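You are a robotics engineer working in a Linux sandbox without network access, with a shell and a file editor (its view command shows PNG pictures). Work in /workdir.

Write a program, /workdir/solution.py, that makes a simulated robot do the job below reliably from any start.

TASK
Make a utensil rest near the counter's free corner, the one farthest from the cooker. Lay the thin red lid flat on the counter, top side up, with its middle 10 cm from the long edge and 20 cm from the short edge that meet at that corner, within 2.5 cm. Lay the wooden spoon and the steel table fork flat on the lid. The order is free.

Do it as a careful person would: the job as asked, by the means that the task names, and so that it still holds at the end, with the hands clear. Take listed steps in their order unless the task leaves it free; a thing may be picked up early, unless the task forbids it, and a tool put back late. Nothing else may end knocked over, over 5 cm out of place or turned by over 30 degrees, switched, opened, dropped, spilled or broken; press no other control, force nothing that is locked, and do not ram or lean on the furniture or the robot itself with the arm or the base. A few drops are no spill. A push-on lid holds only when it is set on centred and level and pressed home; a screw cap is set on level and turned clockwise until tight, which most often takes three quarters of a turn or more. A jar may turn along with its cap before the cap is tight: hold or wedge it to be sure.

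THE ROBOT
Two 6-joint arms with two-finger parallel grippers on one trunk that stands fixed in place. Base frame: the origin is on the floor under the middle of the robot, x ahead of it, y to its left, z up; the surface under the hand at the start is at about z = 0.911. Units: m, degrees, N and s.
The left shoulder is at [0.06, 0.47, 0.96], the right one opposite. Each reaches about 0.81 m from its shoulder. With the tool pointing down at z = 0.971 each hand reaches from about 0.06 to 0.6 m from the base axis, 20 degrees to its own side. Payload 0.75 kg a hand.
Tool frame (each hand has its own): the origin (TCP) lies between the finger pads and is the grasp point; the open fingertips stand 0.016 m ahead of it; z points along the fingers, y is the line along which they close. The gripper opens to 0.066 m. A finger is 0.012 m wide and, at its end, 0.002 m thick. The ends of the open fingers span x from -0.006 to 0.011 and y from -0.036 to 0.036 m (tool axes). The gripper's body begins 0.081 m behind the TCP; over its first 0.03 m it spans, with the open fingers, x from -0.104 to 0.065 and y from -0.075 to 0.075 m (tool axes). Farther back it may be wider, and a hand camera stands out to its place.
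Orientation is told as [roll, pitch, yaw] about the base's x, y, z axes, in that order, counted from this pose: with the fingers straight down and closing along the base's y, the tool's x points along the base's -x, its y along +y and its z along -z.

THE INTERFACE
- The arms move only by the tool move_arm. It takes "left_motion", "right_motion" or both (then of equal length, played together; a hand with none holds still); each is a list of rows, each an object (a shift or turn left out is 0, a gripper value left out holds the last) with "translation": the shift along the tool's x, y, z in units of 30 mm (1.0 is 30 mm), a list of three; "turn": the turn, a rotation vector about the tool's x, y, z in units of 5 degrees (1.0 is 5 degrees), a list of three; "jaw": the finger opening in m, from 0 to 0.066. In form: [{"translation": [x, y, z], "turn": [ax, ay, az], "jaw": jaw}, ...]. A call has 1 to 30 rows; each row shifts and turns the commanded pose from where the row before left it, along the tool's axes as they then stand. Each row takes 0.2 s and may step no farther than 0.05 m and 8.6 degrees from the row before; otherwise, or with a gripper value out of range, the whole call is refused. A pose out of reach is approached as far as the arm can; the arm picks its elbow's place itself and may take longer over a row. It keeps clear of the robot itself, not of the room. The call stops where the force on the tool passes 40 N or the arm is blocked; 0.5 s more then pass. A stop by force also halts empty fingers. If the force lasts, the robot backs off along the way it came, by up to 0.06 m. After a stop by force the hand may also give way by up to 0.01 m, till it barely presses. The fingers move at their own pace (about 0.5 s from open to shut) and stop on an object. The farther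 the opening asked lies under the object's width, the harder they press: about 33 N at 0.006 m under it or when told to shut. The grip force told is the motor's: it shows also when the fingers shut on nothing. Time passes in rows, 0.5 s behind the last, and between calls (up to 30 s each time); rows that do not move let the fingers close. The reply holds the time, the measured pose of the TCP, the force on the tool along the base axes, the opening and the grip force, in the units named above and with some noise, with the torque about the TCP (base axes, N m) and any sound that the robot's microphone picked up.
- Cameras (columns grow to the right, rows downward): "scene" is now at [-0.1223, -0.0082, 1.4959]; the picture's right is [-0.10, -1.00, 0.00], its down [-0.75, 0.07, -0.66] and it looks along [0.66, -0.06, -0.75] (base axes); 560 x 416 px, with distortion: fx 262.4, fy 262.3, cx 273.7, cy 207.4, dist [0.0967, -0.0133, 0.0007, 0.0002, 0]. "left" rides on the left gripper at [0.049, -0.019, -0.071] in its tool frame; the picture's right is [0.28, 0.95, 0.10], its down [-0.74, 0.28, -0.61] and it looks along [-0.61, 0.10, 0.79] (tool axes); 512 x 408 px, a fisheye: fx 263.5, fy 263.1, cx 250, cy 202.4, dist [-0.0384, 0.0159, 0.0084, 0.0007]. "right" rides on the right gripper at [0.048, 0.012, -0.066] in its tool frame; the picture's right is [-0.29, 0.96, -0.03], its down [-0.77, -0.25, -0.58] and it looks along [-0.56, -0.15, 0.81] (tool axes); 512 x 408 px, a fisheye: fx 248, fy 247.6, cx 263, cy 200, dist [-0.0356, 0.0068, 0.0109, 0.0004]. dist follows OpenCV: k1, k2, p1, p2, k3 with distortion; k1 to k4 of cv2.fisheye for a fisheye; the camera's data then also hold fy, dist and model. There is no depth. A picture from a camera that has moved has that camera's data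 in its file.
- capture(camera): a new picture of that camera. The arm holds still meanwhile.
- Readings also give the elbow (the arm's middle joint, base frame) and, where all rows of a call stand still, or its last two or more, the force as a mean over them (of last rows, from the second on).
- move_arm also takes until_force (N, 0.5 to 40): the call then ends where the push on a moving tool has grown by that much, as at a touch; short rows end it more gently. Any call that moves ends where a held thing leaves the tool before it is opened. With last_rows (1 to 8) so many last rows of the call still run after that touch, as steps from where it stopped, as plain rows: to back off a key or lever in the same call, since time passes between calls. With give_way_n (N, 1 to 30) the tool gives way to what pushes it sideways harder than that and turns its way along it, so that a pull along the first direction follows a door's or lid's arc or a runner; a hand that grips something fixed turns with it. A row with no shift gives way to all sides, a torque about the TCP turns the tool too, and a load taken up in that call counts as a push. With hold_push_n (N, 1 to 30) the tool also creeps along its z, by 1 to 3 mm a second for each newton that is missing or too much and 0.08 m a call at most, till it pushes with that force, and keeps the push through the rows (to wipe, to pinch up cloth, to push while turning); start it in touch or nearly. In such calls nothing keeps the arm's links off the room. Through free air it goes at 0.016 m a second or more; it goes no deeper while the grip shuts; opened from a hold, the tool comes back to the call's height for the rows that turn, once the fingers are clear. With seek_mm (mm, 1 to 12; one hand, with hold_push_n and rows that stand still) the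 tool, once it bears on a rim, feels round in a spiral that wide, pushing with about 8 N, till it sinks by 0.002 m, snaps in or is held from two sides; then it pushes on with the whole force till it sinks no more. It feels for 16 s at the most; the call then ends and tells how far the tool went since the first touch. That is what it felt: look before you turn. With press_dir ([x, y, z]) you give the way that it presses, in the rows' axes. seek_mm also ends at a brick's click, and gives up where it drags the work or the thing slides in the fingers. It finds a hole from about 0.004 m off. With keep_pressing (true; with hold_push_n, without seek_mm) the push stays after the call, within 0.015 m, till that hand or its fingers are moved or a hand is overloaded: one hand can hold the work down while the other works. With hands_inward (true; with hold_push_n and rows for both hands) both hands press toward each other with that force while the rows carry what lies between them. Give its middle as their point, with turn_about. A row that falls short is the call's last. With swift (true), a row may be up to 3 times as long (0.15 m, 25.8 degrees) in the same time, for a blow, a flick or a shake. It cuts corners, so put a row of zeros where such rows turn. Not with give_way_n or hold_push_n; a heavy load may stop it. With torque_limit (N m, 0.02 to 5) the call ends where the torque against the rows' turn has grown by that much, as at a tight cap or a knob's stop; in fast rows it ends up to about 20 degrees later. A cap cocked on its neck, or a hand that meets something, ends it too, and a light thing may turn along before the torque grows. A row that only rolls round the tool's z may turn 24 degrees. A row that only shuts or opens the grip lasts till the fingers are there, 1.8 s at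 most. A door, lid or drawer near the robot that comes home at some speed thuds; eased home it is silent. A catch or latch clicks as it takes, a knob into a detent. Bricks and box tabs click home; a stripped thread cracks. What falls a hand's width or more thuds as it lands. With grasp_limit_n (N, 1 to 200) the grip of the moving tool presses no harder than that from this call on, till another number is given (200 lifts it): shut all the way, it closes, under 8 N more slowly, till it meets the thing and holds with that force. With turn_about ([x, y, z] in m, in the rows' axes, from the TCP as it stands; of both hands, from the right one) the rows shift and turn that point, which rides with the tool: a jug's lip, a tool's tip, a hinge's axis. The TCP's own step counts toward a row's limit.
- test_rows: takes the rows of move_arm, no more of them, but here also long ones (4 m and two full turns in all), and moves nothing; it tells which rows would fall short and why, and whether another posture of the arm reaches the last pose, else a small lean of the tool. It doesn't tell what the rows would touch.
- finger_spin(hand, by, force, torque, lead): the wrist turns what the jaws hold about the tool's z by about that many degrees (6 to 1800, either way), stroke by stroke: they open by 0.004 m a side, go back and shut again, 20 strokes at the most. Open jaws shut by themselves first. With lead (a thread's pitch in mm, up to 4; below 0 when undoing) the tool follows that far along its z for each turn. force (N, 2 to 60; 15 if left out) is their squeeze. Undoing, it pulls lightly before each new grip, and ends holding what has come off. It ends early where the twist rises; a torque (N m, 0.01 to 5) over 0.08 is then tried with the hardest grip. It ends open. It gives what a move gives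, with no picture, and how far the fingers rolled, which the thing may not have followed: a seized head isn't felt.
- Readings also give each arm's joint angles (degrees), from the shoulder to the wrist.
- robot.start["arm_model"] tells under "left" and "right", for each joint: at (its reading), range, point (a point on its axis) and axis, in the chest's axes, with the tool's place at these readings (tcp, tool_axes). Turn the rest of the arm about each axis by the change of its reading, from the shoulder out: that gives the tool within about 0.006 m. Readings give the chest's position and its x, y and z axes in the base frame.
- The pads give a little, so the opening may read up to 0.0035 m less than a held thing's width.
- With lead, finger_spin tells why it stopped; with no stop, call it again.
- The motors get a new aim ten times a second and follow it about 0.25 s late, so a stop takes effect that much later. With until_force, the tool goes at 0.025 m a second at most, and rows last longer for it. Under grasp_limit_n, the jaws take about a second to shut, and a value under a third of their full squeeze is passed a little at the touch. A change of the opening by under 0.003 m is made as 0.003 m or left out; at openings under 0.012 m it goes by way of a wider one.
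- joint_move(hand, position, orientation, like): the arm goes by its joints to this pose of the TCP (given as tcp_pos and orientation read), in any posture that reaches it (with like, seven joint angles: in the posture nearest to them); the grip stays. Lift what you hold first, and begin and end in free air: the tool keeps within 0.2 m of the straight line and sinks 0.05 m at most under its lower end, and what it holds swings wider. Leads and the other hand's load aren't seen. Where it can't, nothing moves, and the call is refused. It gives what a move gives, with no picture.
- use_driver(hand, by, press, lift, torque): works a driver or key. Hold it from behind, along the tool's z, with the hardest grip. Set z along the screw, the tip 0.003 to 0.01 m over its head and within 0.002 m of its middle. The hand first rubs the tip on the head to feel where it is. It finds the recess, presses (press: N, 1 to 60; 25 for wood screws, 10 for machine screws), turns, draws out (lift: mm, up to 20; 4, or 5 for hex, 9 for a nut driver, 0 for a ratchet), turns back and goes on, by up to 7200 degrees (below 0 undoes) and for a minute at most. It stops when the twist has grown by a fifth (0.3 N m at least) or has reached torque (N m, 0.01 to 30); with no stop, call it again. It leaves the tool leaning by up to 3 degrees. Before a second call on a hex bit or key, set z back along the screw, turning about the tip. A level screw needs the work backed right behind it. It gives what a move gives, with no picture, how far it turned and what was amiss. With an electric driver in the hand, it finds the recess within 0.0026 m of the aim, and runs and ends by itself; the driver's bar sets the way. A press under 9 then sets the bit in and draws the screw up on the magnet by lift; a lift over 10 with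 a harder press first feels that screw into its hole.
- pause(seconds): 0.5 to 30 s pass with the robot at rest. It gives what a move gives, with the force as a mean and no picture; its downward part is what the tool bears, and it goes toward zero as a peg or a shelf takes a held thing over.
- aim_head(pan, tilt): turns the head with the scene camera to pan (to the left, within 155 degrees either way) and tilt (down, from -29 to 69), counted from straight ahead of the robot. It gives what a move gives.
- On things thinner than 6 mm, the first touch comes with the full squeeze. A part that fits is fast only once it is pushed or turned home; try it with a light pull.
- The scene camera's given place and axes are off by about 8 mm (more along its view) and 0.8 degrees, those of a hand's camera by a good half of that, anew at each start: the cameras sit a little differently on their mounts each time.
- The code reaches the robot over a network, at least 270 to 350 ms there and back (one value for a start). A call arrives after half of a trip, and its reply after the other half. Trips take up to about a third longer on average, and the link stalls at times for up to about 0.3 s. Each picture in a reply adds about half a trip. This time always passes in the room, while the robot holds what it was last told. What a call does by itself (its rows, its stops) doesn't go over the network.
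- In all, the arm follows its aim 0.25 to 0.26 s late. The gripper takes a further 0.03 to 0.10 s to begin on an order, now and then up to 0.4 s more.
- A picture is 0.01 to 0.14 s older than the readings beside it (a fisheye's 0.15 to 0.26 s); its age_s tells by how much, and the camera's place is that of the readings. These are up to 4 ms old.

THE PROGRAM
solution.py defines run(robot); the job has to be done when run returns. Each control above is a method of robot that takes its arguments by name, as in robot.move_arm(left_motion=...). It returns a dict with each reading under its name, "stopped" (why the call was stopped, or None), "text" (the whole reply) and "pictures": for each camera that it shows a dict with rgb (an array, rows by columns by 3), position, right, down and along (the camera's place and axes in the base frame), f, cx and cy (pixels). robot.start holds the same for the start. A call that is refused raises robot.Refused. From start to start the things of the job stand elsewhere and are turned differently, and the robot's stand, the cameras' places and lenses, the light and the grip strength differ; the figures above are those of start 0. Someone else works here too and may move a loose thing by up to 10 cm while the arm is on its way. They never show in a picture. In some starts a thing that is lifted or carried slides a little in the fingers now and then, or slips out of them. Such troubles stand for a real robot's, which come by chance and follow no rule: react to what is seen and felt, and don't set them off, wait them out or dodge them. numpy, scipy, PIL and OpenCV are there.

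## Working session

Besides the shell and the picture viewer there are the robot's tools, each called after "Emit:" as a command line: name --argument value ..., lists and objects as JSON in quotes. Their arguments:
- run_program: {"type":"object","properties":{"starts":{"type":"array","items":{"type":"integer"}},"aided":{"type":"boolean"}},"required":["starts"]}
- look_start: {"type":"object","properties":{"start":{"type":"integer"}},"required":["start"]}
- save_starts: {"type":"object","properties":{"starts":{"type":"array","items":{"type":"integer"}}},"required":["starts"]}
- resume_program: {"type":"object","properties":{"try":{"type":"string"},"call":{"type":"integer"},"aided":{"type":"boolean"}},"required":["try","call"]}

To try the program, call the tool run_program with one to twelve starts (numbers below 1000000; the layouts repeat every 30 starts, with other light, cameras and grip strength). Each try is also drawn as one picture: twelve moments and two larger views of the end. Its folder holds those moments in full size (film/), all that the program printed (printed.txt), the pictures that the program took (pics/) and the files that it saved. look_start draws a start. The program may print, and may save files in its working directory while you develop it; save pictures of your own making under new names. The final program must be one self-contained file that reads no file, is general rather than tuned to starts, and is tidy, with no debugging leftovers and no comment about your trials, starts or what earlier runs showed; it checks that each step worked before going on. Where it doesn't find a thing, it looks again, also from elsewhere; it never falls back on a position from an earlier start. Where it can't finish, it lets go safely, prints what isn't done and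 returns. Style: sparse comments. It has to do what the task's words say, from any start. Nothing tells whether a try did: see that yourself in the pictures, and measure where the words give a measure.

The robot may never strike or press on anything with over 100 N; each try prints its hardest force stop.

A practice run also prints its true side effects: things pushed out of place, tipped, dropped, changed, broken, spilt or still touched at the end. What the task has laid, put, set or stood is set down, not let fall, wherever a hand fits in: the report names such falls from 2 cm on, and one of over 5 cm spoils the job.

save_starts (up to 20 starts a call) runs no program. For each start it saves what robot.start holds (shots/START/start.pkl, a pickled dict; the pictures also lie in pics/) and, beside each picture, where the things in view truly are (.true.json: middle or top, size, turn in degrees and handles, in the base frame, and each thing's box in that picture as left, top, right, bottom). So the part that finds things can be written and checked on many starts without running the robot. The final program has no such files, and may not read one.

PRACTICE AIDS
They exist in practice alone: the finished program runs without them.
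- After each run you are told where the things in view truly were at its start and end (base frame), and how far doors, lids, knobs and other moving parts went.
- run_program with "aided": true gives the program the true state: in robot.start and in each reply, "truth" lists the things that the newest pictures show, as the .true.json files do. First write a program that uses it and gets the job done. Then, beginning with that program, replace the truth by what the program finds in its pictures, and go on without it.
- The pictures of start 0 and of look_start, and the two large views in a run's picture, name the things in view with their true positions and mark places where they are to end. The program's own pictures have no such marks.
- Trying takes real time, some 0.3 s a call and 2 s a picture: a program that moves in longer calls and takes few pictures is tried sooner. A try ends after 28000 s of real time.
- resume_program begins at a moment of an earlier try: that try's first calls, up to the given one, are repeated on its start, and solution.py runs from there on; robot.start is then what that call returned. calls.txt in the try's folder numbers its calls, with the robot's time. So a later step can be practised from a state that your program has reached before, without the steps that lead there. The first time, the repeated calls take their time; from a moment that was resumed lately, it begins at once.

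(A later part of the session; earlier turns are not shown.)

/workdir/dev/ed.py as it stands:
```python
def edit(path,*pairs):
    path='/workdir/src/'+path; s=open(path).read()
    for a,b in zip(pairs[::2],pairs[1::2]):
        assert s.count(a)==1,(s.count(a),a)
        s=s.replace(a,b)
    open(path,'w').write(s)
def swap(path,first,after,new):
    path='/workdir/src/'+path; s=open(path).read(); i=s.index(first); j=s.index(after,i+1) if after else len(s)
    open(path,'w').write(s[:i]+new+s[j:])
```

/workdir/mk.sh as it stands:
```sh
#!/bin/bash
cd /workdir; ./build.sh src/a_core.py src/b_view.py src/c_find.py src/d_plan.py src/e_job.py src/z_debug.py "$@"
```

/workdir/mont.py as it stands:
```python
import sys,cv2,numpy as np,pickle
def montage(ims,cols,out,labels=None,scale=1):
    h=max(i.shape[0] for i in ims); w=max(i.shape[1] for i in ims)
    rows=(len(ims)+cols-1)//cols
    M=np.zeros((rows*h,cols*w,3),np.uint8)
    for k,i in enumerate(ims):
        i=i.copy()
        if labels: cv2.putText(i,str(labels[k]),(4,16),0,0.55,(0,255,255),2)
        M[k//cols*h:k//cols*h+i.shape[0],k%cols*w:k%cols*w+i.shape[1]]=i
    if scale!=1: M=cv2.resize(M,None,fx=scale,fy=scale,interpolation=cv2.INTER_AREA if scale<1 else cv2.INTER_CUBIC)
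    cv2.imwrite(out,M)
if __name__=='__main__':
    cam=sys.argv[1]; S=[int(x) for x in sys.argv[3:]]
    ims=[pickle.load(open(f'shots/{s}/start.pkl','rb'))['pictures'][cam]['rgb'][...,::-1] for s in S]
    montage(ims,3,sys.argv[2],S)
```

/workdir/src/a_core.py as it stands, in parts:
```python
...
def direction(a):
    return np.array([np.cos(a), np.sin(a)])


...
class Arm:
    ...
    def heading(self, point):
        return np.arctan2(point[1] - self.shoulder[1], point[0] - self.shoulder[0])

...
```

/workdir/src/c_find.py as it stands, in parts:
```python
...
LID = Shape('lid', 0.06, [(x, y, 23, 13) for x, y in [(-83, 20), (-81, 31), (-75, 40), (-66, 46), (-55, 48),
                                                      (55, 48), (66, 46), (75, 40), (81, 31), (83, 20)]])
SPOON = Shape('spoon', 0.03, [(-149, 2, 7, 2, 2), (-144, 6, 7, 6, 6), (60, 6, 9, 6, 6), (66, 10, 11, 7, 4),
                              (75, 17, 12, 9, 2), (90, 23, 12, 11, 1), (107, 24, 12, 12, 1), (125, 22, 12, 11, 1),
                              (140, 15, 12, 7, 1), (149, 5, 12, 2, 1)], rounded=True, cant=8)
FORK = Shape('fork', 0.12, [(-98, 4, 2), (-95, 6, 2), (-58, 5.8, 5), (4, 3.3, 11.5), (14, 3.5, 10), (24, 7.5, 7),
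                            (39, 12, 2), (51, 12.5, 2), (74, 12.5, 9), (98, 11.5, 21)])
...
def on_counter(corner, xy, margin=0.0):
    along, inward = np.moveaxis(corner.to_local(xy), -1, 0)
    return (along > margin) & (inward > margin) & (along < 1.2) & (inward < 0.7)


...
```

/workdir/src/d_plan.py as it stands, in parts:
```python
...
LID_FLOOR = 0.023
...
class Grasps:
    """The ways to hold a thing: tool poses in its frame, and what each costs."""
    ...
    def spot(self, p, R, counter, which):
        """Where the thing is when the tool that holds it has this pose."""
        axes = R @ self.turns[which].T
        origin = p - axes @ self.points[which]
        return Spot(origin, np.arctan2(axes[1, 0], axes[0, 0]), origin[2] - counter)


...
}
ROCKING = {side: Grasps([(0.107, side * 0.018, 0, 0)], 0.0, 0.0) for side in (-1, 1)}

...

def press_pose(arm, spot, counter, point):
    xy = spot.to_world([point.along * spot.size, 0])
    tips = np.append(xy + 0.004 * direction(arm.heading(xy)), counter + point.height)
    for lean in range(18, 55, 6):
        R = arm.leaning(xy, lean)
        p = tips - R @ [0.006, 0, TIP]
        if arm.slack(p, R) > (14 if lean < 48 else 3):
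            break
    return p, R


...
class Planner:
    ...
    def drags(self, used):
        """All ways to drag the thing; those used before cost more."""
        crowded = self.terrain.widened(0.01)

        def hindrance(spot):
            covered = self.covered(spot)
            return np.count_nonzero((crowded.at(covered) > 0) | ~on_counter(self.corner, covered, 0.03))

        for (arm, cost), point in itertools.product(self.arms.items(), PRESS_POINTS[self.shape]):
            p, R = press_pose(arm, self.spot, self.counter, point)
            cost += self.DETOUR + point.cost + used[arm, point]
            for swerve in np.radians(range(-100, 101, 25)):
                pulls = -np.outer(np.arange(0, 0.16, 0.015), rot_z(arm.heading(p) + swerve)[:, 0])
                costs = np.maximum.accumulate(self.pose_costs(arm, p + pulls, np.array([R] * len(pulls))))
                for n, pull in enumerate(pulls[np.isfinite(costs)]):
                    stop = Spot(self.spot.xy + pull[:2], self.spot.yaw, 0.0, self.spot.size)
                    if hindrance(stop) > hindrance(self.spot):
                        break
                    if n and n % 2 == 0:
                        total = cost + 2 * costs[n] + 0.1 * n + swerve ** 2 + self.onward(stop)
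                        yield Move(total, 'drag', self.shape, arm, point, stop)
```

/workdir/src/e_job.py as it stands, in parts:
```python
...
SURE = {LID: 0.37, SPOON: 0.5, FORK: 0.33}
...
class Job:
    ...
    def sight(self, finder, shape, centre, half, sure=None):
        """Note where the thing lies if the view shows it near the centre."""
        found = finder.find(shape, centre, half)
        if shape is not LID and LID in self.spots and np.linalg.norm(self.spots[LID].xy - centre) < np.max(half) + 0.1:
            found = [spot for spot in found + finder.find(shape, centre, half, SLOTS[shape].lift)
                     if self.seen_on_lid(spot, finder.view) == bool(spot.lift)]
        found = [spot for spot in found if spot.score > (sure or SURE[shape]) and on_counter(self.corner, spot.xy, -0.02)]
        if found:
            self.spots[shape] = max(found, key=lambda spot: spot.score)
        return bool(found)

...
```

```bash
cd /workdir && cat src/z_debug.py; cat sm.sh dl.sh; cat dev/ed.py; ls runs | tail -8
```

```text
import pickle, time, traceback
LOG=[]
import builtins
DBG=None
def dprint(*a,**k): builtins.print(*a,**k,file=DBG)
NAMES={'lid':'lid','spoon':'wooden spoon','fork':'fork'}
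class Spy:
    def __init__(s,r): s.r=r; s.start=r.start; s.Refused=r.Refused; s.truth={}; LOG.append(('start',{},r.start)); s.see(r.start); s.t=0
    def see(s,r):
        for t in r.get('truth') or []: s.truth[t['name']]=t
    def __getattr__(s,n):
        def f(**k):
            try: r=getattr(s.r,n)(**k)
            except s.Refused as e: dprint('REFUSED',n,e); raise
            LOG.append((n,k,r)); s.see(r); s.t=r.get('clock',s.t)
            if n=='capture' and JOB: k['cal']=JOB[0].calibration.values()
            if r.get('stopped'): dprint(f'[{len(LOG)-1}] STOPPED',r['stopped'])
            for l in r['text'].split('\n'):
                if 'sound' in l.lower() or 'heard' in l.lower(): dprint(f'[{len(LOG)-1}] SOUND',l[:200])
            return r
        return f
def show(a,tag,target=None):
    p,R=a.pose(); pa,Ra=target or a.wanted_pose(); r=a.reply; h=a.side
    dprint(f"[{len(LOG)-1}] {tag} t={r['clock']:.0f} {h}",np.round(p,4),'err',np.round((p-pa)*1000,1),np.round(np.degrees(rotation_vector(R@Ra.T)),1),'F',r[h+'_force'],'gap',r[h+'_finger_gap'],'slack',round(float(a.slack(p,R))))
def showcal(c):
    x=c.values(); g=np.linalg.norm(c.misfits(x),axis=1)
    for n,a in enumerate(c.arms):
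        if any(v.arm is a for v in c.views): dprint('  cal',a.side,np.round(np.degrees(a.offsets),1),np.round(a.mount_error[:3]*1000,1),np.round(np.degrees(a.mount_error[3:]),1),end='')
    dprint(' z',round(c.counter,4),'pairs',len(c.pairs),'n',len(g),'med',np.round(np.median(g),2) if len(g) else '','in',np.round((g<2).mean(),2) if len(g) else '')
def sp(s): return 'None' if s is None else f'({s.xy[0]:.3f},{s.xy[1]:.3f},{np.degrees(wrap(s.yaw)):.0f}° l{s.lift} s{s.score:.2f})'
def terr(shape,spot):
    t=JOB[0].robot.truth.get(NAMES[shape.name])
    if not t: return ''
    ts=Spot(t['centre'],np.radians(t['yaw'])); d=ts.to_local(spot.xy)*1000
    return f"err {np.round(d)} {np.degrees(wrap(spot.yaw-ts.yaw,np.pi if shape is LID else 2*np.pi)):.0f}° tilt {t['tilt']} z {t['foot_top_z']}"
JOB=[]
def mv(m):
    if m.cost==np.inf: return 'none'
    g=GRASPS[m.shape]
    return f"{m.kind} {m.shape.name}:{m.arm.side[0]} {m.cost:.1f} "+(f'[{m.hold[0]*1000:.0f}]' if m.kind=='drag' else f"[{g.points[m.hold][0]*1000:.0f} {np.degrees(np.arccos(-g.turns[m.hold][2,2])):.0f}°]")
def hook(cls,name):
    def deco(f):
        old=getattr(cls,name); setattr(cls,name,lambda s,*a,**k: f(old,s,*a,**k))
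    return deco
def install():
    @hook(Job,'__init__')
    def _(old,s,r): old(s,r); JOB[:]=[s]
    def note(s,kind,shape,f,half):
        i=max(n for n,l in enumerate(LOG) if l[0]=='capture' and any(p is s.view.lens for p in l[2]['pictures'].values()))
        if f[0].seen<0.1: return
        LOG[i][1].setdefault('finds',[]).append((shape.name,kind,half,f[0].lift,None,[(x.xy,x.yaw,x.size,x.score) for x in f[:3]],JOB[0].calibration.values()))
        dprint(f'    [{i}] {kind}',shape.name,'half',half,sp(f[0]),f'seen {f[0].seen:.2f} size {f[0].size:.2f} next',[round(float(x.score),2) for x in f[1:3]],terr(shape,f[0]))
    @hook(Finder,'find')
    def _(old,s,shape,centre,half,*a,**k): f=old(s,shape,centre,half,*a,**k); note(s,'find',shape,f,half); return f
    @hook(Finder,'track')
    def _(old,s,shape,known,half): f=old(s,shape,known,half); note(s,'track',shape,[f],half); return f
    @hook(Finder,'find_corner')
    def _(old,s,*a): c=old(s,*a); dprint('    corner',sp(c)); return c
    for name in('survey','search','locate','inspect','calibrate','pick','place','let_go','advance','drag','rock'):
        @hook(Job,name)
        def _(old,s,*a,name=name,**k):
            dprint(f'[{len(LOG)-1}] ==',name,*[getattr(x,'name',None) or getattr(x,'side','') for x in a])
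            try: return old(s,*a,**k)
            except Trouble as t: dprint('  TROUBLE in',name,t); raise
            finally:
                if name in('calibrate','pick'): showcal(s.calibration)
                if name=='inspect':
                    dprint('  done',[x.name for x in s.done],'lid at',np.round(s.corner.to_local(s.spots[LID].xy),4) if LID in s.spots else None,
                           *[f"{u.name} {np.round(s.spots[LID].to_local(s.spots[u].xy)*1000)} {np.degrees(wrap(s.spots[u].yaw-s.spots[LID].yaw)):.0f}°" for u in(FORK,SPOON) if u in s.spots and s.spots[u].lift and LID in s.spots])
    @hook(Job,'plan')
    def _(old,s,shape,*a,**k):
        t=time.process_time(); m=old(s,shape,*a,**k)
        dprint('  plan',shape.name,list(k),len(a),mv(m),'->',sp(m.target),f'{time.process_time()-t:.1f}s'); return m
    @hook(Finder,'roll')
    def _(old,s,shape,known):
        r=old(s,shape,known); i=max(n for n,l in enumerate(LOG) if l[0]=='capture')
        LOG[i][1]['roll']=(known.xy,known.yaw,known.lift,known.size,JOB[0].calibration.values())
        dprint(f'    [{i}] ROLL {np.degrees(r):.1f}',terr(shape,known)); return r
    for name in('trace','settle','grip','press','anchor'):
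        @hook(Arm,name)
        def _(old,s,*a,name=name,**k):
            n=len(LOG); w=s.wanted_pose()
            try: return old(s,*a,**k)
            finally:
                if len(LOG)>n: show(s,'  '+name,w if name=='press' else None)
real_run=run
def print(*a,**k):
    if DBG is None or DBG.name!="dbg.txt": return builtins.print(*a,**k)
    dprint("PRINT",*a); builtins.print(' '.join(map(str,a))[:70])
def run(robot):
    global DBG
    DBG=open('dbg.txt','w'); install(); spy=Spy(robot)
    try: globals().get('main',real_run)(spy); print('calls',len(LOG),'t',round(spy.t))
    except Exception as e: dprint(traceback.format_exc()); print('CRASH',repr(e))
    finally: DBG.close(); pickle.dump(LOG,open('log.pkl','wb'))
#!/bin/bash
# short story of a run
grep -E "== (drag|rock|pick|place|search|survey)|plan|ROLL|TROUBLE in advance|STOPPED|SOUND|done \[" /workdir/runs/$1/dbg.txt | sed -E 's/ +/ /g; s/; the commanded.*//; s/ s0.00\)/)/; s/ [0-9.]+s$//' | uniq | cut -c1-${2:-130}
#!/bin/bash
# dl.sh run from to : debug lines between two call numbers
awk -v a=$2 -v b=$3 '{ if (match($0,/\[[0-9]+\]/) && RSTART<8) n=substr($0,RSTART+1,RLENGTH-2)+0; if (n>=a && n<=b) print }' /workdir/runs/$1/dbg.txt | sed -E 's/ +/ /g; s/\[ /[/g; s/ \]/]/g' | cut -c1-${4:-170}
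def edit(path,*pairs):
    path='/workdir/src/'+path; s=open(path).read()
    for a,b in zip(pairs[::2],pairs[1::2]):
        assert s.count(a)==1,(s.count(a),a)
        s=s.replace(a,b)
    open(path,'w').write(s)
def swap(path,first,after,new):
    path='/workdir/src/'+path; s=open(path).read(); i=s.index(first); j=s.index(after,i+1) if after else len(s)
    open(path,'w').write(s[:i]+new+s[j:])
029_start141
029_start148
030_start126
030_start127
030_start129
030_start132
030_start145
030_start147
```

```bash
cd /workdir && python3 - <<'E'
exec(open('/workdir/dev/ed.py').read())
swap('d_plan.py','ROCKING = {','def press_pose','''
# Where a fingertip comes down on either side of the spoon's bowl to tip it level.
ROCKING = {side: Grasps([(0.107, side * 0.018, 0, 0)], 0.0, 0.0) for side in (-1, 1)}

# Where the fingertips can bear on a thing to draw it nearer. On a handle they aim at its far side.
PressPoint = collections.namedtuple('PressPoint', 'along height beyond cost')
PRESS_POINTS = {shape: [PressPoint(*row) for row in rows] for shape, rows in (
    (LID, [(0.0, LID_FLOOR, 0.004, 0)]),
    (SPOON, [(0.107, 0.006, 0.004, 0), (-0.12, 0.011, 0.009, 1), (-0.14, 0.011, 0.009, 3)]),
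    (FORK, [(0.047, 0.003, 0.004, 0), (-0.082, 0.003, 0.005, 0.5), (-0.094, 0.003, 0.005, 3)]))}


''')
edit('d_plan.py',"xy + 0.004 * direction(arm.heading(xy))","xy + point.beyond * direction(arm.heading(xy))",
 "point.cost + used[arm, point]","point.cost + 1.5 * used[arm, point]")
edit('e_job.py',"""        found = [spot for spot in found if spot.score > (sure or SURE[shape]) and on_counter(self.corner, spot.xy, -0.02)]
""","""        found = [spot for spot in found
                 if spot.score > (sure or SURE[shape]) and on_counter(self.corner, spot.xy, -0.02)]
""")
E
./mk.sh; awk 'length>120' src/[a-e]*.py
```

```text
1542 solution.py
```

Emit:
run_program --starts '[1000,1001,1002,1003,1004,1005,1006,1007,1008,1009]'

```text
start 1000: the program ran to its end; ended at 197 s after 79 calls; force stops 0; side effects: none; picture: runs/031_start1000/film.png
truly, at the start (base frame, m): lid middle [0.41, -0.423, 0.923], turned -86.0 degrees; laminate counter top [0.717, -0.528, 0.905], turned -83.0 degrees; wooden spoon middle [0.553, -0.177, 0.913], turned -105.0 degrees; fork middle [0.667, -0.206, 0.916], turned -131.0 degrees; potato masher middle [0.639, -0.54, 0.935], turned 134.0 degrees; pepper mill head middle [0.646, -0.663, 1.048], turned to 0.0 degrees (shut 0.0, open 360.0)
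truly, at the end (base frame, m): lid middle [0.347, 0.032, 0.923], turned -83.0 degrees; laminate counter top [0.717, -0.528, 0.905], turned -83.0 degrees; wooden spoon middle [0.363, 0.071, 0.939], turned -83.0 degrees; fork middle [0.328, 0.045, 0.94], turned -84.0 degrees
truly, parts that move: pepper mill head turns from 0 (shut) to 360 (open) degrees: 0 at the start, 0 to 0 on the way, 0 at the end; citrus press lever turns from 143 (shut) to 0 (open) degrees: -0 at the start, -0 to -0 on the way, -0 at the end
The spoon and the fork lie on the lid near the corner.
calls 80 t 197

start 1001: the program ran to its end; ended at 328 s after 120 calls; force stops 0; side effects: none; picture: runs/031_start1001/film.png
truly, at the start (base frame, m): lid middle [0.436, -0.337, 0.927], turned -27.0 degrees; laminate counter top [0.736, -0.528, 0.909], turned -84.0 degrees; wooden spoon middle [0.612, -0.237, 0.917], turned 169.0 degrees; fork middle [0.542, 0.06, 0.919], turned 116.0 degrees; potato masher middle [0.663, -0.454, 0.939], turned 58.0 degrees
truly, at the end (base frame, m): lid middle [0.391, 0.034, 0.927], turned -83.0 degrees; laminate counter top [0.736, -0.528, 0.909], turned -84.0 degrees; wooden spoon middle [0.407, 0.078, 0.942], turned -84.0 degrees; fork middle [0.376, 0.015, 0.944], turned 96.0 degrees
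truly, parts that move: pepper mill head turns from 0 (shut) to 360 (open) degrees: 0 at the start, 0 to 0 on the way, 0 at the end
The spoon and the fork lie on the lid near the corner.
calls 121 t 328

start 1002: the program ran to its end; ended at 296 s after 109 calls; force stops 0; side effects: none; picture: runs/031_start1002/film.png
truly, at the start (base frame, m): lid middle [0.348, -0.108, 0.93], turned -90.0 degrees; wooden spoon middle [0.57, 0.012, 0.92], turned -13.0 degrees; fork middle [0.602, 0.308, 0.923], turned 138.0 degrees; pepper mill head middle [0.499, -0.435, 1.055], turned to 0.0 degrees (shut 0.0, open 360.0); pepper mill middle [0.499, -0.435, 0.971], turned -95.0 degrees
truly, at the end (base frame, m): lid middle [0.411, 0.193, 0.93], turned -93.0 degrees; laminate counter top [0.663, -0.423, 0.912], turned -94.0 degrees; wooden spoon middle [0.434, 0.225, 0.946], turned -94.0 degrees; fork middle [0.392, 0.173, 0.947], turned 86.0 degrees
truly, parts that move: pepper mill head turns from 0 (shut) to 360 (open) degrees: 0 at the start, 0 to 0 on the way, 0 at the end; citrus press lever turns from 143 (shut) to 0 (open) degrees: -0 at the start, -0 to -0 on the way, -0 at the end
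the spoon has moved
The spoon and the fork lie on the lid near the corner.
calls 110 t 295

start 1003: the program ran to its end; ended at 181 s after 76 calls; force stops 0; side effects: none; picture: runs/031_start1003/film.png
truly, at the start (base frame, m): lid middle [0.338, -0.08, 0.93], turned -91.0 degrees; laminate counter top [0.678, -0.385, 0.911], turned -91.0 degrees; wooden spoon middle [0.607, 0.281, 0.919], turned -41.0 degrees; fork middle [0.496, 0.167, 0.922], turned 96.0 degrees; potato masher middle [0.554, -0.191, 0.941], turned 127.0 degrees
truly, at the end (base frame, m): lid middle [0.405, 0.218, 0.93], turned -91.0 degrees; laminate counter top [0.678, -0.385, 0.911], turned -91.0 degrees; wooden spoon middle [0.421, 0.255, 0.945], turned -91.0 degrees; fork middle [0.386, 0.203, 0.946], turned 87.0 degrees
truly, parts that move: pepper mill head turns from 0 (shut) to 360 (open) degrees: 0 at the start, 0 to 0 on the way, 0 at the end
The spoon and the fork lie on the lid near the corner.
calls 77 t 181

start 1004: the program ran to its end; ended at 173 s after 74 calls; force stops 0; side effects: none; picture: runs/031_start1004/film.png
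truly, at the start (base frame, m): lid middle [0.378, 0.073, 0.93], turned -91.0 degrees; laminate counter top [0.647, -0.14, 0.911], turned -95.0 degrees; wooden spoon middle [0.513, 0.134, 0.919], turned 93.0 degrees; fork middle [0.655, 0.347, 0.922], turned -3.0 degrees; pepper mill head middle [0.498, -0.258, 1.054], turned to 0.0 degrees (shut 0.0, open 360.0); pepper mill middle [0.498, -0.258, 0.971], turned -84.0 degrees; salt shaker middle [0.588, -0.354, 0.955], turned -127.0 degrees; peeled avocado half middle [0.673, -0.568, 0.931]
truly, at the end (base frame, m): lid middle [0.414, 0.479, 0.93], turned -96.0 degrees; laminate counter top [0.647, -0.14, 0.911], turned -95.0 degrees; wooden spoon middle [0.431, 0.444, 0.945], turned 84.0 degrees; fork middle [0.39, 0.46, 0.947], turned 83.0 degrees
truly, parts that move: pepper mill head turns from 0 (shut) to 360 (open) degrees: 0 at the start, 0 to 0 on the way, 0 at the end
The spoon and the fork lie on the lid near the corner.
calls 75 t 173

start 1005: the program ran to its end; ended at 371 s after 144 calls; force stops 0; side effects: none; picture: runs/031_start1005/film.png
truly, at the start (base frame, m): lid middle [0.413, -0.25, 0.926], turned -46.0 degrees; wooden spoon middle [0.558, -0.092, 0.915], turned -8.0 degrees; fork middle [0.486, 0.066, 0.918], turned -170.0 degrees
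truly, at the end (base frame, m): lid middle [0.415, 0.216, 0.926], turned 88.0 degrees; laminate counter top [0.701, -0.381, 0.907], turned -90.0 degrees; wooden spoon middle [0.435, 0.179, 0.941], turned 87.0 degrees; fork middle [0.397, 0.243, 0.942], turned -92.0 degrees
truly, parts that move: pepper mill head turns from 0 (shut) to 360 (open) degrees: 0 at the start, 0 to 0 on the way, 0 at the end
the spoon has moved
The spoon and the fork lie on the lid near the corner.
calls 145 t 371

start 1006: the program ran to its end; ended at 626 s after 213 calls; force stops 0; side effects: none; picture: runs/031_start1006/film.png
truly, at the start (base frame, m): lid middle [0.363, -0.24, 0.919], turned -63.0 degrees; wooden spoon middle [0.567, -0.158, 0.908], turned -10.0 degrees; fork middle [0.584, 0.114, 0.912], turned -36.0 degrees
truly, at the end (base frame, m): lid middle [0.378, 0.17, 0.919], turned -93.0 degrees; laminate counter top [0.637, -0.439, 0.9], turned -92.0 degrees; wooden spoon middle [0.395, 0.135, 0.934], turned 87.0 degrees; fork middle [0.362, 0.195, 0.936], turned -89.0 degrees
truly, parts that move: pepper mill head turns from 0 (shut) to 360 (open) degrees: 0 at the start, 0 to 0 on the way, 0 at the end
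the right arm stopped: stopped in row 22 (right hand): the held thing 
The spoon and the fork lie on the lid near the corner.
calls 214 t 626

start 1007: the program ran to its end; ended at 263 s after 110 calls; force stops 0; side effects: none; picture: runs/031_start1007/film.png
truly, at the start (base frame, m): lid middle [0.363, -0.014, 0.925], turned -94.0 degrees; laminate counter top [0.66, -0.321, 0.907], turned -93.0 degrees; wooden spoon middle [0.605, 0.103, 0.915], turned 149.0 degrees; fork middle [0.711, 0.352, 0.918], turned 55.0 degrees; potato masher middle [0.564, -0.179, 0.937], turned 84.0 degrees; pepper mill head middle [0.486, -0.332, 1.05], turned to 0.0 degrees (shut 0.0, open 360.0); pepper mill middle [0.486, -0.332, 0.966], turned -119.0 degrees
truly, at the end (base frame, m): lid middle [0.399, 0.292, 0.925], turned -94.0 degrees; laminate counter top [0.66, -0.321, 0.907], turned -93.0 degrees; wooden spoon middle [0.42, 0.329, 0.94], turned -93.0 degrees; fork middle [0.378, 0.267, 0.942], turned 86.0 degrees
truly, parts that move: pepper mill head turns from 0 (shut) to 360 (open) degrees: 0 at the start, 0 to 0 on the way, 0 at the end
the left arm stopped: stopped in row 4 (left hand): the held thing lef
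The spoon and the fork lie on the lid near the corner.
calls 111 t 262

start 1008: the program ran to its end; ended at 254 s after 102 calls; force stops 0; side effects: none; picture: runs/031_start1008/film.png
truly, at the start (base frame, m): lid middle [0.451, -0.189, 0.937], turned -85.0 degrees; laminate counter top [0.755, -0.355, 0.918], turned -84.0 degrees; wooden spoon middle [0.519, 0.028, 0.926], turned 176.0 degrees; fork middle [0.566, 0.167, 0.928], turned 16.0 degrees; salt shaker middle [0.65, -0.5, 0.962], turned -75.0 degrees; pepper mill head middle [0.734, -0.463, 1.061], turned to 0.0 degrees (shut 0.0, open 360.0)
truly, at the end (base frame, m): lid middle [0.404, 0.205, 0.937], turned -85.0 degrees; laminate counter top [0.755, -0.355, 0.918], turned -84.0 degrees; wooden spoon middle [0.419, 0.238, 0.952], turned -86.0 degrees; fork middle [0.385, 0.181, 0.953], turned 94.0 degrees
truly, parts that move: pepper mill head turns from 0 (shut) to 360 (open) degrees: 0 at the start, 0 to 0 on the way, 0 at the end; citrus press lever turns from 143 (shut) to 0 (open) degrees: -0 at the start, -0 to -0 on the way, -0 at the end
The spoon and the fork lie on the lid near the corner.
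calls 103 t 254

start 1009: the program ran to its end; ended at 227 s after 99 calls; force stops 0; side effects: none; picture: runs/031_start1009/film.png
truly, at the start (base frame, m): lid middle [0.371, -0.705, 0.934], turned -37.0 degrees; laminate counter top [0.662, -0.921, 0.915], turned -88.0 degrees; wooden spoon middle [0.583, -0.523, 0.923], turned -138.0 degrees; fork middle [0.616, -0.281, 0.927], turned -10.0 degrees
truly, at the end (base frame, m): lid middle [0.351, -0.328, 0.934], turned -87.0 degrees; laminate counter top [0.662, -0.921, 0.915], turned -88.0 degrees; wooden spoon middle [0.376, -0.37, 0.949], turned 92.0 degrees; fork middle [0.332, -0.302, 0.95], turned -87.0 degrees
truly, parts that move: pepper mill head turns from 0 (shut) to 360 (open) degrees: 0 at the start, 0 to 0 on the way, 0 at the end
the right arm stopped: stopped in row 1 (right hand): the held thing l
The spoon and the fork lie on the lid near the corner.
calls 100 t 227
```

```bash
cd /workdir && ls runs/031_start1006 runs/031_start1006/film | head -40; cat dev/off.py | head -40; ./sm.sh 031_start1006
```

```text
runs/031_start1006:
calls.txt
dbg.txt
film
film.png
log.pkl
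pics
printed.txt
solution.py

runs/031_start1006/film:
00_0s.png
01_28s.png
02_65s.png
03_95s.png
04_128s.png
05_162s.png
06_204s.png
07_259s.png
08_325s.png
09_415s.png
10_520s.png
11_626s.png
import sys,pickle,time,glob,os
sys.path.insert(0,'/workdir')
from mont import montage
for f_ in sorted(glob.glob('/workdir/src/[a-y]_*.py'))+['/workdir/src/z_debug.py']: exec(compile(open(f_).read(),f_,'exec'))
def load(run_,calib=True,skip=()):
    L=pickle.load(open(f'/workdir/runs/{run_}/log.pkl','rb'))
    class R_: start=L[0][2]
    arms=[Arm(R_,s) for s in('left','right')]; cal=Calibration(arms); V=[]; T={}; last=L[0][2]
    for i,(n,k,r) in enumerate(L):
        T=dict(T)
        for t in r.get('truth') or []: T[t['name']]=t
        if 'left_tcp_pos' in r: last=r
        if n=='capture':
            c=k['camera']; v=View(r['pictures'][c],None if c=='scene' else arms[c=='right']); v.truth=T; v.i=i; v.cam=c; v.last=last; v.seen={t['name'] for t in r.get('truth') or []}; V.append(v)
            if calib and c!='scene' and last[c+'_finger_gap']>0.06 and i not in skip and last[c+'_joint angles'][3]>20: cal.add_view(v)
    return arms,cal,V
def bgr(x): return np.clip(x,0,255).astype(np.uint8)[...,::-1].copy()
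def plane(v,o,eu,ev,nu,nv,res):
    P=np.array(o)+(np.arange(nv)-nv/2)[:,None,None]*res*np.array(ev)+(np.arange(nu)-nu/2)[None,:,None]*res*np.array(eu)
    im=bgr(cv2.remap(v.rgb,*v.project(P),cv2.INTER_CUBIC))
    s=int(round(0.01/res)); im[nv//2%s::s,nu//2%s::s]=(255,0,0); im[nv//2,::3]=(0,255,0); im[::3,nu//2]=(0,255,0)
    return im
def dataset(sel=None):
    D=pickle.load(open('/workdir/dev/cache.pkl','rb'))
    for run_,d in D.items():
        if sel and int(run_.split('start')[1]) not in sel: continue
        if 'laminate counter' not in d['T']: continue
        arms,cal,V=load(run_,False); cal.assign(d['x'])
        for v in V: v.tag=d['tags'][v.i]
        cal.views=[v for v in V if v.arm]
        yield int(run_.split('start')[1]),arms,cal,V,d['T']
def true_corner(T):
    c=T['laminate counter']; u=direction(np.radians(c['yaw'])); v=np.array([-u[1],u[0]])
    return np.array(c['top'][:2])-0.80*u-0.39*v,np.radians(c['yaw']),c['top'][2]
NAMES={'lid':'lid','spoon':'wooden spoon','fork':'fork'}
def draw(im,v,shape,spot,counter,col=(0,255,0),k=1):
    P=np.c_[spot.to_world(shape.outline*spot.size),counter+spot.lift+shape.outline[:,2]]
    for a,b in zip(*v.project(P)):
        a,b=int(round((a+.5)*k-.5)),int(round((b+.5)*k-.5))
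        if 0<=a<im.shape[1] and 0<=b<im.shape[0]: im[b,a]=col
[0] == search lid
[0] == survey
[8] == search spoon
[8] == search fork
 plan lid [] 1 lay lid:r 3.5 [-25 42°] -> (0.349,0.160,89° l0.0)
 done [] lid at [0.6 0.0888]
 plan lid [] 1 lay lid:r 3.5 [-25 42°] -> (0.368,0.173,88° l0.0)
 plan lid [] 1 lay lid:r 3.4 [-25 42°] -> (0.368,0.173,88° l0.0)
[31] == pick right lid 
[39] == place right lid 
[40] STOPPED stopped in row 22 (right hand): the held thing left the tool
 TROUBLE in advance the right arm stopped: stopped in row 22 (right hand): the held thing left the tool
 plan lid [] 1 lay lid:l 0.6 [0 0°] -> (0.368,0.173,88° l0.0)
 done [] lid at [0.257 0.1403]
 plan lid [] 1 lay lid:l 0.0 [0 0°] -> (0.368,0.168,88° l0.0)
[48] == pick left lid 
[56] == place left lid 
 done ['lid'] lid at [0.1977 0.103 ]
 plan fork [] 1 lay fork:l 0.5 [-32 18°] -> (0.353,0.193,-90° l0.025)
 plan fork [] 1 lay fork:l 0.7 [-32 18°] -> (0.353,0.193,-90° l0.025)
[65] == pick left fork 
[72] == place left fork 
 done ['lid'] lid at [0.1969 0.1028] fork [45. 17.] -179°
 plan fork [] 1 lay fork:l 0.0 [-20 0°] -> (0.352,0.193,-90° l0.025)
[80] == pick left fork 
[87] == place left fork 
 done ['fork', 'lid'] lid at [0.1965 0.1116] fork [16. 17.] -177°
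 plan spoon [] 1 lay spoon:r 4.2 [-45 42°] -> (0.400,0.135,87° l0.0275)
 done ['fork', 'lid'] lid at [0.1986 0.11 ] fork [23. 15.] -178°
 plan spoon [] 1 lay spoon:r 4.0 [-65 36°] -> (0.400,0.135,89° l0.0275)
[104] == pick right spoon 
[111] == place right spoon 
 [122] ROLL -12.4 
 done ['fork', 'lid'] lid at [0.1995 0.1095] fork [24. 15.] -178° spoon [-32. -18.] -0°
[122] == rock right spoon 
 [138] ROLL -13.7 
 done ['fork', 'lid'] lid at [0.197 0.1099] fork [23. 16.] -178° spoon [-36. -18.] -0°
[138] == rock right spoon 
 [157] ROLL -13.4 
 done ['fork', 'lid'] lid at [0.1973 0.1104] fork [23. 16.] -178° spoon [-36. -18.] -0°
[157] == rock right spoon 
 [176] ROLL -13.5 
 done ['fork', 'lid'] lid at [0.1958 0.1105] fork [23. 16.] -178° spoon [-35. -18.] -0°
 plan spoon [] 1 lay spoon:l 0.8 [20 0°] -> (0.400,0.136,89° l0.0275)
 [184] ROLL -14.4 
 done ['fork', 'lid'] lid at [0.1978 0.1118] fork [25. 18.] -177° spoon [-34. -17.] 2°
 plan spoon [] 1 lay spoon:l 0.2 [20 0°] -> (0.396,0.134,87° l0.0275)
[184] == pick left spoon 
[191] == place left spoon 
 [201] ROLL -14.3 
 done ['fork', 'lid'] lid at [0.1976 0.1116] fork [23. 18.] -177° spoon [-36. -14.] 0°
[201] == rock left spoon 
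 [211] ROLL 2.0 
 done ['fork', 'lid', 'spoon'] lid at [0.1966 0.1112] fork [24. 18.] -176° spoon [-35. -16.] 0°
```

View /workdir/runs/031_start1006/film.png

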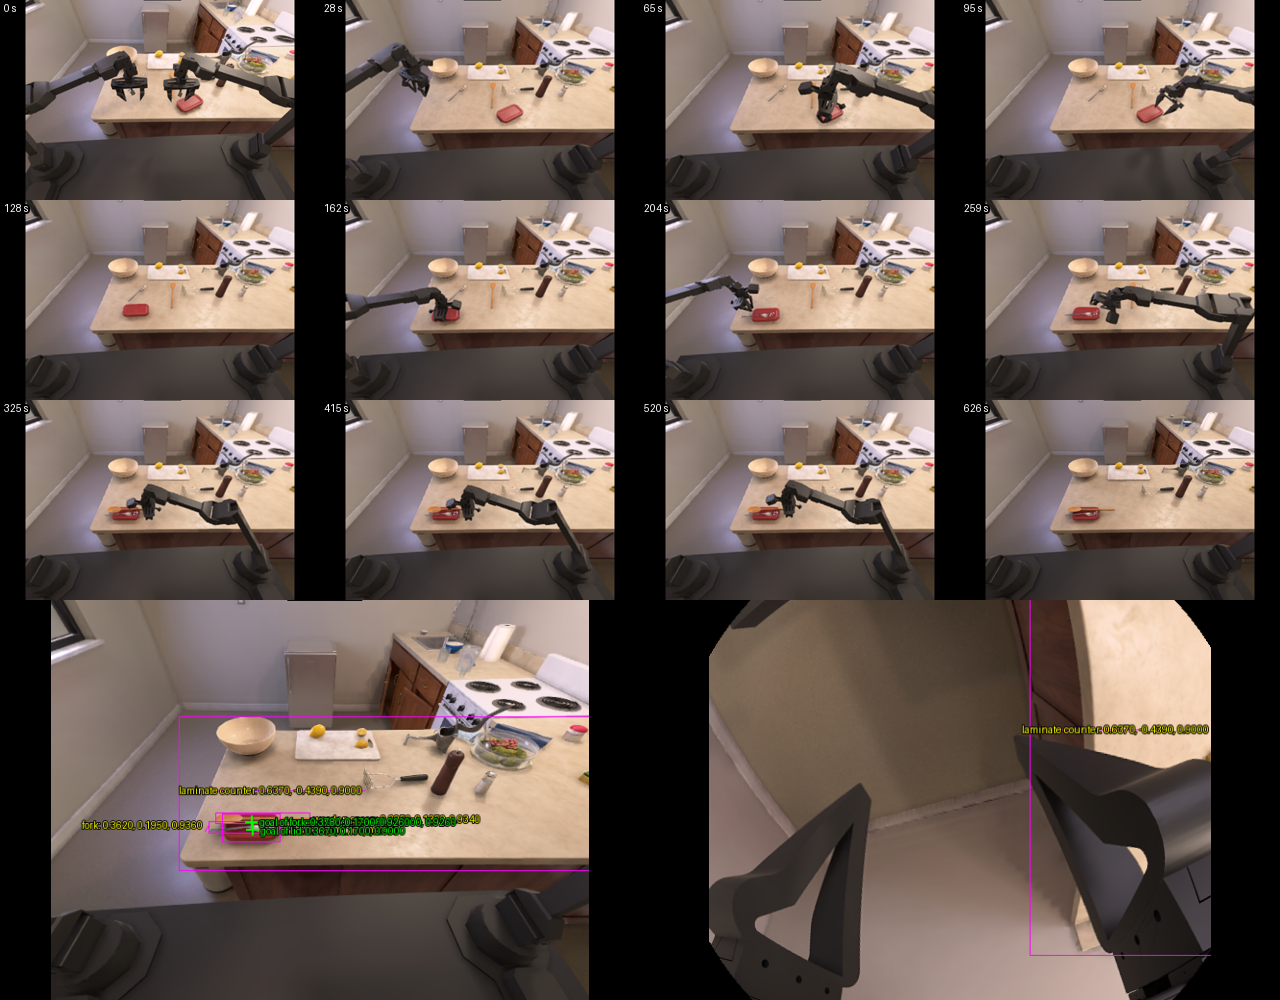

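```bash
cd /workdir && ./dl.sh 031_start1006 104 158 | cut -c1-200; echo ......; ./dl.sh 031_start1006 64 80 | cut -c1-200
```

```text
 [104] find spoon half 0.14 (0.570,-0.156,-10° l0.0 s0.86) seen 1.00 size 1.01 next [0.39, 0.17] 
 plan spoon [] 1 lay spoon:r 4.0 [-65 36°] -> (0.400,0.135,89° l0.0275 s0.00) 0.3s
[104] == pick right spoon 
[105] trace t=275 right [0.5054 -0.1441 0.9624] err [-0.9 0.6 2.1] [0.5 0.1 -0.] F [2.6, 3.0, 6.3] gap 0.0659 slack 35
 [106] track spoon half 0.02 (0.571,-0.156,-10° l0.0 s0.80) seen 0.89 size 1.01 next [] 
[107] trace t=277 right [0.507 -0.1433 0.9428] err [-0.5 0.9 2.5] [0.4 -0. -0.1] F [2.8, 4.0, 7.3] gap 0.0319 slack 36
[108] trace t=279 right [0.5066 -0.1429 0.9255] err [-0.9 1.3 2.2] [0.3 0. -0.1] F [2.6, 2.6, 6.2] gap 0.0319 slack 37
[109] press t=282 right [0.507 -0.1423 0.9216] err [-0.4 1.9 -1.6] [0. -0.4 0.2] F [-1.7, 1.2, 9.0] gap 0.0324 slack 38
[110] grip t=284 right [0.5069 -0.1426 0.9211] err [0.1 -0.3 0.1] [0.1 -0. -0.] F [2.2, 2.3, 8.2] gap 0.0108 slack 38
[111] anchor t=285 right [0.5062 -0.1431 0.9355] err [-0.6 -0.8 -3.5] [-0.3 0.3 -0.3] F [-1.1, -1.4, -9.4] gap 0.0109 slack 36
 cal left [0.2 0.3 -1.1 -0.5 0.7 -2.5] [4.1 0.5 -4.3] [0.2 -0.1 -0.1] cal right [0.4 0.1 -0.5 -0.8 -0.7 -0.2] [5.2 2.5 -5.4] [0.1 0.1 -0.] z 0.9035 pairs 51 n 1769 med 0.
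[111] == place right spoon 
[112] trace t=290 right [0.3977 0.0688 0.9714] err [-0.2 -1.8 -1.7] [-0.6 -0.2 0.1] F [-18.1, -23.0, -4.5] gap 0.0108 slack 10
 [113] track lid half 0.02 (0.378,0.165,88° l0.0 s0.38) seen 0.46 size 1.01 next [] 
[114] trace t=292 right [0.3971 0.0707 0.9617] err [0.7 0.1 2.2] [-0. -0.1 -0.1] F [5.3, 5.3, 8.0] gap 0.0108 slack 12
[115] trace t=294 right [0.3967 0.0711 0.9505] err [0.3 0.4 3.] [0.1 -0.1 -0.] F [3.6, 4.2, 8.1] gap 0.0108 slack 14
[116] settle t=295 right [0.3967 0.0712 0.9475] err [0.3 0.5 -0.] [0.2 -0.1 0.1] F [7.4, 9.5, 10.0] gap 0.0108 slack 14
[116] == let_go right
[117] grip t=300 right [0.3967 0.0714 0.9476] err [0.3 0.7 0.1] [0.3 -0.1 0.1] F [0.7, 1.0, 0.3] gap 0.0271 slack 14
[118] trace t=302 right [0.3942 0.0524 0.9951] err [-1. -0.6 -6.7] [-0.3 0.6 0.2] F [-1.7, -1.3, -10.5] gap 0.0271 slack 13
[118] == inspect right
[119] trace t=306 right [0.307 0.0848 1.0671] err [-0.2 0.5 -2.9] [-0.3 0.1 0.2] F [10.8, 21.5, 4.2] gap 0.066 slack 21
 corner (0.277,0.373,-92° l0.0 s0.52)
 [120] find lid half 0.12 (0.379,0.170,89° l0.0 s0.60) seen 1.00 size 1.01 next [0.34, 0.14] 
 [120] find fork half 0.12 (0.367,0.228,-89° l0.0 s0.49) seen 1.00 size 1.12 next [0.15, 0.14] 
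 [120] find fork half 0.12 (0.364,0.194,-89° l0.025 s0.62) seen 1.00 size 1.04 next [0.17, 0.13] 
 [120] find spoon half 0.12 (0.405,0.157,89° l0.0 s0.56) seen 1.00 size 1.03 next [0.51, 0.21] 
 [120] find spoon half 0.12 (0.396,0.137,89° l0.0275 s0.77) seen 1.00 size 0.99 next [0.53, 0.19] 
[121] trace t=314 right [0.2298 0.1952 0.9966] err [-0.5 -1.1 -1.4] [-0.2 0.1 -0.2] F [-5.0, -28.4, -3.8] gap 0.066 slack 11
 [122] ROLL -12.4 
 done ['fork', 'lid'] lid at [0.1995 0.1095] fork [24. 15.] -178° spoon [-32. -18.] -0°
[122] == advance spoon
[122] == rock right spoon 
[123] trace t=320 right [0.3001 0.0099 0.9895] err [0.7 1. 2.1] [0.1 -0.4 0.] F [6.6, 15.4, 0.7] gap 0.066 slack -1
 [124] track spoon half 0.02 (0.395,0.134,89° l0.0275 s0.57) seen 0.79 size 0.99 next [] 
[125] trace t=325 right [0.3035 0.0163 0.9699] err [0.5 0.2 2.6] [0.2 -0.2 -0.] F [-9.3, -19.2, -2.8] gap 0.0 slack 0
[128] trace t=340 right [0.3047 0.0215 0.9572] err [-0.7 0.5 4.9] [0.2 -0.2 0.1] F [-6.8, -15.5, -0.8] gap 0.0 slack -1
[133] trace t=370 right [0.3028 0.0202 0.9681] err [-0.5 3.4 2.8] [-0.1 -0.1 0.] F [-2.6, -4.0, -9.4] gap 0.0 slack -3
[134] trace t=373 right [0.2996 0.0132 0.9899] err [0.3 4.3 2.6] [-0. -0.2 0.] F [3.0, 6.0, -6.6] gap 0.0 slack -3
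[134] == inspect right
[135] trace t=378 right [0.3062 0.0895 1.0704] err [-0.9 5.2 0.2] [-0.3 -0.1 0.] F [11.0, 22.5, 4.8] gap 0.0658 slack 22
 corner (0.277,0.372,-92° l0.0 s0.54)
 [136] find lid half 0.12 (0.380,0.171,89° l0.0 s0.62) seen 1.00 size 1.00 next [0.34, 0.23] 
 [136] find fork half 0.12 (0.368,0.224,-89° l0.0 s0.43) seen 1.00 size 1.12 next [0.15, 0.15] 
 [136] find fork half 0.12 (0.365,0.194,-89° l0.025 s0.65) seen 1.00 size 1.04 next [0.14, 0.13] 
 [136] find spoon half 0.12 (0.406,0.167,88° l0.0 s0.55) seen 1.00 size 1.03 next [0.51, 0.21] 
 [136] find spoon half 0.12 (0.397,0.134,89° l0.0275 s0.77) seen 0.96 size 1.01 next [0.52, 0.19] 
[137] trace t=386 right [0.229 0.1967 0.9999] err [-1.6 3.1 1.9] [-0.4 0.1 0.2] F [-4.6, -26.5, -3.4] gap 0.0658 slack 10
 [138] ROLL -13.7 
 done ['fork', 'lid'] lid at [0.197 0.1099] fork [23. 16.] -178° spoon [-36. -18.] -0°
[138] == advance spoon
[138] == rock right spoon 
[139] trace t=392 right [0.2994 0.013 0.9935] err [-0.9 4.6 6.2] [0.3 -0.3 -0.2] F [-4.8, -8.6, -9.9] gap 0.0658 slack -3
 [140] track spoon half 0.02 (0.394,0.131,89° l0.0275 s0.54) seen 0.80 size 1.01 next [] 
[141] trace t=397 right [0.3039 0.0208 0.9733] err [0.4 5. 5.9] [0.5 -0.4 0.1] F [-8.6, -18.2, -2.0] gap 0.0 slack -3
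[144] settle t=401 right [0.3031 0.0151 0.9608] err [-0.4 -0.7 -6.6] [-0.8 0.6 -0.2] F [9.2, 18.8, -1.3] gap 0.0 slack 0
[147] trace t=417 right [0.3063 0.0215 0.9623] err [-0.2 -0.1 13.] [1.2 -0.5 -0.1] F [7.7, 15.5, 7.8] gap 0.0 slack 0
[152] trace t=446 right [0.3046 0.0172 0.9802] err [0.7 0.7 14.9] [1.2 -0.7 -0.2] F [-3.8, -6.1, -8.9] gap 0.0 slack -1
[153] trace t=449 right [0.3011 0.0098 0.9984] err [1.1 1.2 11.1] [1. -0.6 -0.2] F [1.3, 2.3, -7.7] gap 0.0 slack -2
[153] == inspect right
[154] trace t=454 right [0.3083 0.0926 1.0674] err [1.3 9.8 -2.8] [-0.1 -0.1 -0.2] F [11.5, 23.1, 4.9] gap 0.0659 slack 21
 corner (0.278,0.373,-93° l0.0 s0.52)
 [155] find lid half 0.12 (0.380,0.171,89° l0.0 s0.61) seen 1.00 size 1.01 next [0.34, 0.22] 
 [155] find fork half 0.12 (0.367,0.220,-89° l0.0 s0.49) seen 1.00 size 1.12 next [0.15, 0.14] 
 [155] find fork half 0.12 (0.364,0.194,-89° l0.025 s0.64) seen 1.00 size 1.03 next [0.16, 0.14] 
 [155] find spoon half 0.12 (0.407,0.169,88° l0.0 s0.54) seen 1.00 size 1.03 next [0.51, 0.21] 
 [155] find spoon half 0.12 (0.397,0.134,89° l0.0275 s0.76) seen 0.95 size 1.01 next [0.51, 0.18] 
[156] trace t=462 right [0.231 0.2025 0.997] err [0.5 8.8 -1.] [-0.2 -0.1 0.1] F [-4.5, -24.5, -2.1] gap 0.0659 slack 7
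 [157] ROLL -13.4 
 done ['fork', 'lid'] lid at [0.1973 0.1104] fork [23. 16.] -178° spoon [-36. -18.] -0°
[157] == advance spoon
[157] == rock right spoon 
[158] trace t=468 right [0.3026 0.0206 0.9878] err [2.3 12.2 0.4] [0.6 -0.7 -0.1] F [15.7, 32.1, 7.1] gap 0.0659 slack -6
......
[64] trace t=172 left [0.5175 0.1498 1.0666] err [-0.2 0.7 -0.3] [0.1 0.2 -0.1] F [-11.1, 6.2, -4.7] gap 0.0658 slack 7
 [65] find fork half 0.14 (0.585,0.116,-36° l0.0 s0.58) seen 1.00 size 1.01 next [0.28, 0.23] 
 [65] find fork half 0.14 (0.571,0.116,-36° l0.025 s0.58) seen 1.00 size 0.90 next [0.28, 0.15] 
 plan fork [] 1 lay fork:l 0.7 [-32 18°] -> (0.353,0.193,-90° l0.025 s0.00) 0.0s
[65] == pick left fork 
[66] trace t=176 left [0.5591 0.1352 0.9612] err [0.5 0.3 -0.4] [0.1 0. 0.1] F [-24.6, 15.9, -6.7] gap 0.0658 slack 7
 [67] track fork half 0.02 (0.550,0.122,-35° l0.0 s0.52) seen 0.82 size 1.01 next [] 
[68] trace t=179 left [0.5248 0.1407 0.9428] err [1.1 -0. 1.1] [-0.1 -0. -0.1] F [22.2, -14.2, 1.9] gap 0.0298 slack 24
[69] trace t=180 left [0.524 0.1405 0.9248] err [0.2 -0.3 0.2] [0.1 0.2 -0.1] F [5.1, -2.8, 6.2] gap 0.0298 slack 26
[70] press t=183 left [0.524 0.1405 0.9228] err [0.3 -0.3 -1.9] [-0.1 -0. -0.1] F [3.8, -3.0, 11.3] gap 0.0297 slack 27
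[71] grip t=185 left [0.523 0.1382 0.9226] err [-0.9 -2.3 -0.1] [-0. -0.2 -0.2] F [7.2, -5.3, 10.9] gap 0.0072 slack 27
[72] anchor t=186 left [0.5221 0.1395 0.9385] err [-1.8 -1. -2.2] [0.2 0.3 -0.2] F [-2.7, 1.0, -10.1] gap 0.0072 slack 25
 cal left [0.2 0.3 -1.4 -0.5 1. -2.5] [4.2 0.5 -4.3] [0.2 -0.1 -0.1] cal right [0.4 0.2 -0.9 -0.8 -0.4 -0.3] [5.2 2.6 -4.9] [0.1 0.1 -0.] z 0.9048 pairs 36 n 1331 med 0.4
[72] == place left fork 
[73] trace t=190 left [0.3528 0.226 0.9648] err [-0.6 0.5 0.4] [0.3 0. -0.2] F [14.0, -8.8, 0.1] gap 0.0072 slack 30
 [74] track lid half 0.02 (0.375,0.169,90° l0.0 s0.32) seen 0.42 size 1.01 next [] 
[75] trace t=191 left [0.3561 0.226 0.9593] err [0.2 0.5 0.5] [-0. -0.4 -0.2] F [2.4, -2.3, 7.1] gap 0.0072 slack 30
[76] trace t=193 left [0.3571 0.2258 0.9471] err [1.2 0.3 0.3] [-0. -0.4 -0.2] F [3.5, -1.4, 7.5] gap 0.0072 slack 29
[76] == let_go left
[77] grip t=202 left [0.357 0.2258 0.9471] err [1.1 0.3 0.3] [-0. -0.3 -0.3] F [2.4, -0.2, 1.7] gap 0.0235 slack 29
[78] trace t=204 left [0.3553 0.2346 1.0049] err [-0.5 -0.1 -0.4] [0. 0. 0.] F [-1.9, 0.1, -9.4] gap 0.0235 slack 35
[78] == inspect left
[79] trace t=208 left [0.3271 0.2375 1.129] err [-1. -0.2 -0.4] [-0.2 0.2 -0.2] F [-12.3, 11.6, -12.5] gap 0.066 slack 22
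 corner (0.275,0.372,-92° l0.0 s0.72)
 [80] find lid half 0.12 (0.371,0.171,90° l0.0 s0.84) seen 0.96 size 1.01 next [0.2, 0.14] 
 [80] find fork half 0.12 (0.362,0.209,-89° l0.0 s0.47) seen 1.00 size 1.04 next [0.14, 0.13] 
 [80] find fork half 0.12 (0.354,0.216,-89° l0.025 s0.52) seen 1.00 size 1.01 next [0.12, 0.11] 
 done ['lid'] lid at [0.1969 0.1028] fork [45. 17.] -179°
[80] == advance fork
 plan fork [] 1 lay fork:l 0.0 [-20 0°] -> (0.352,0.193,-90° l0.025 s0.00) 0.0s
[80] == pick left fork 
```

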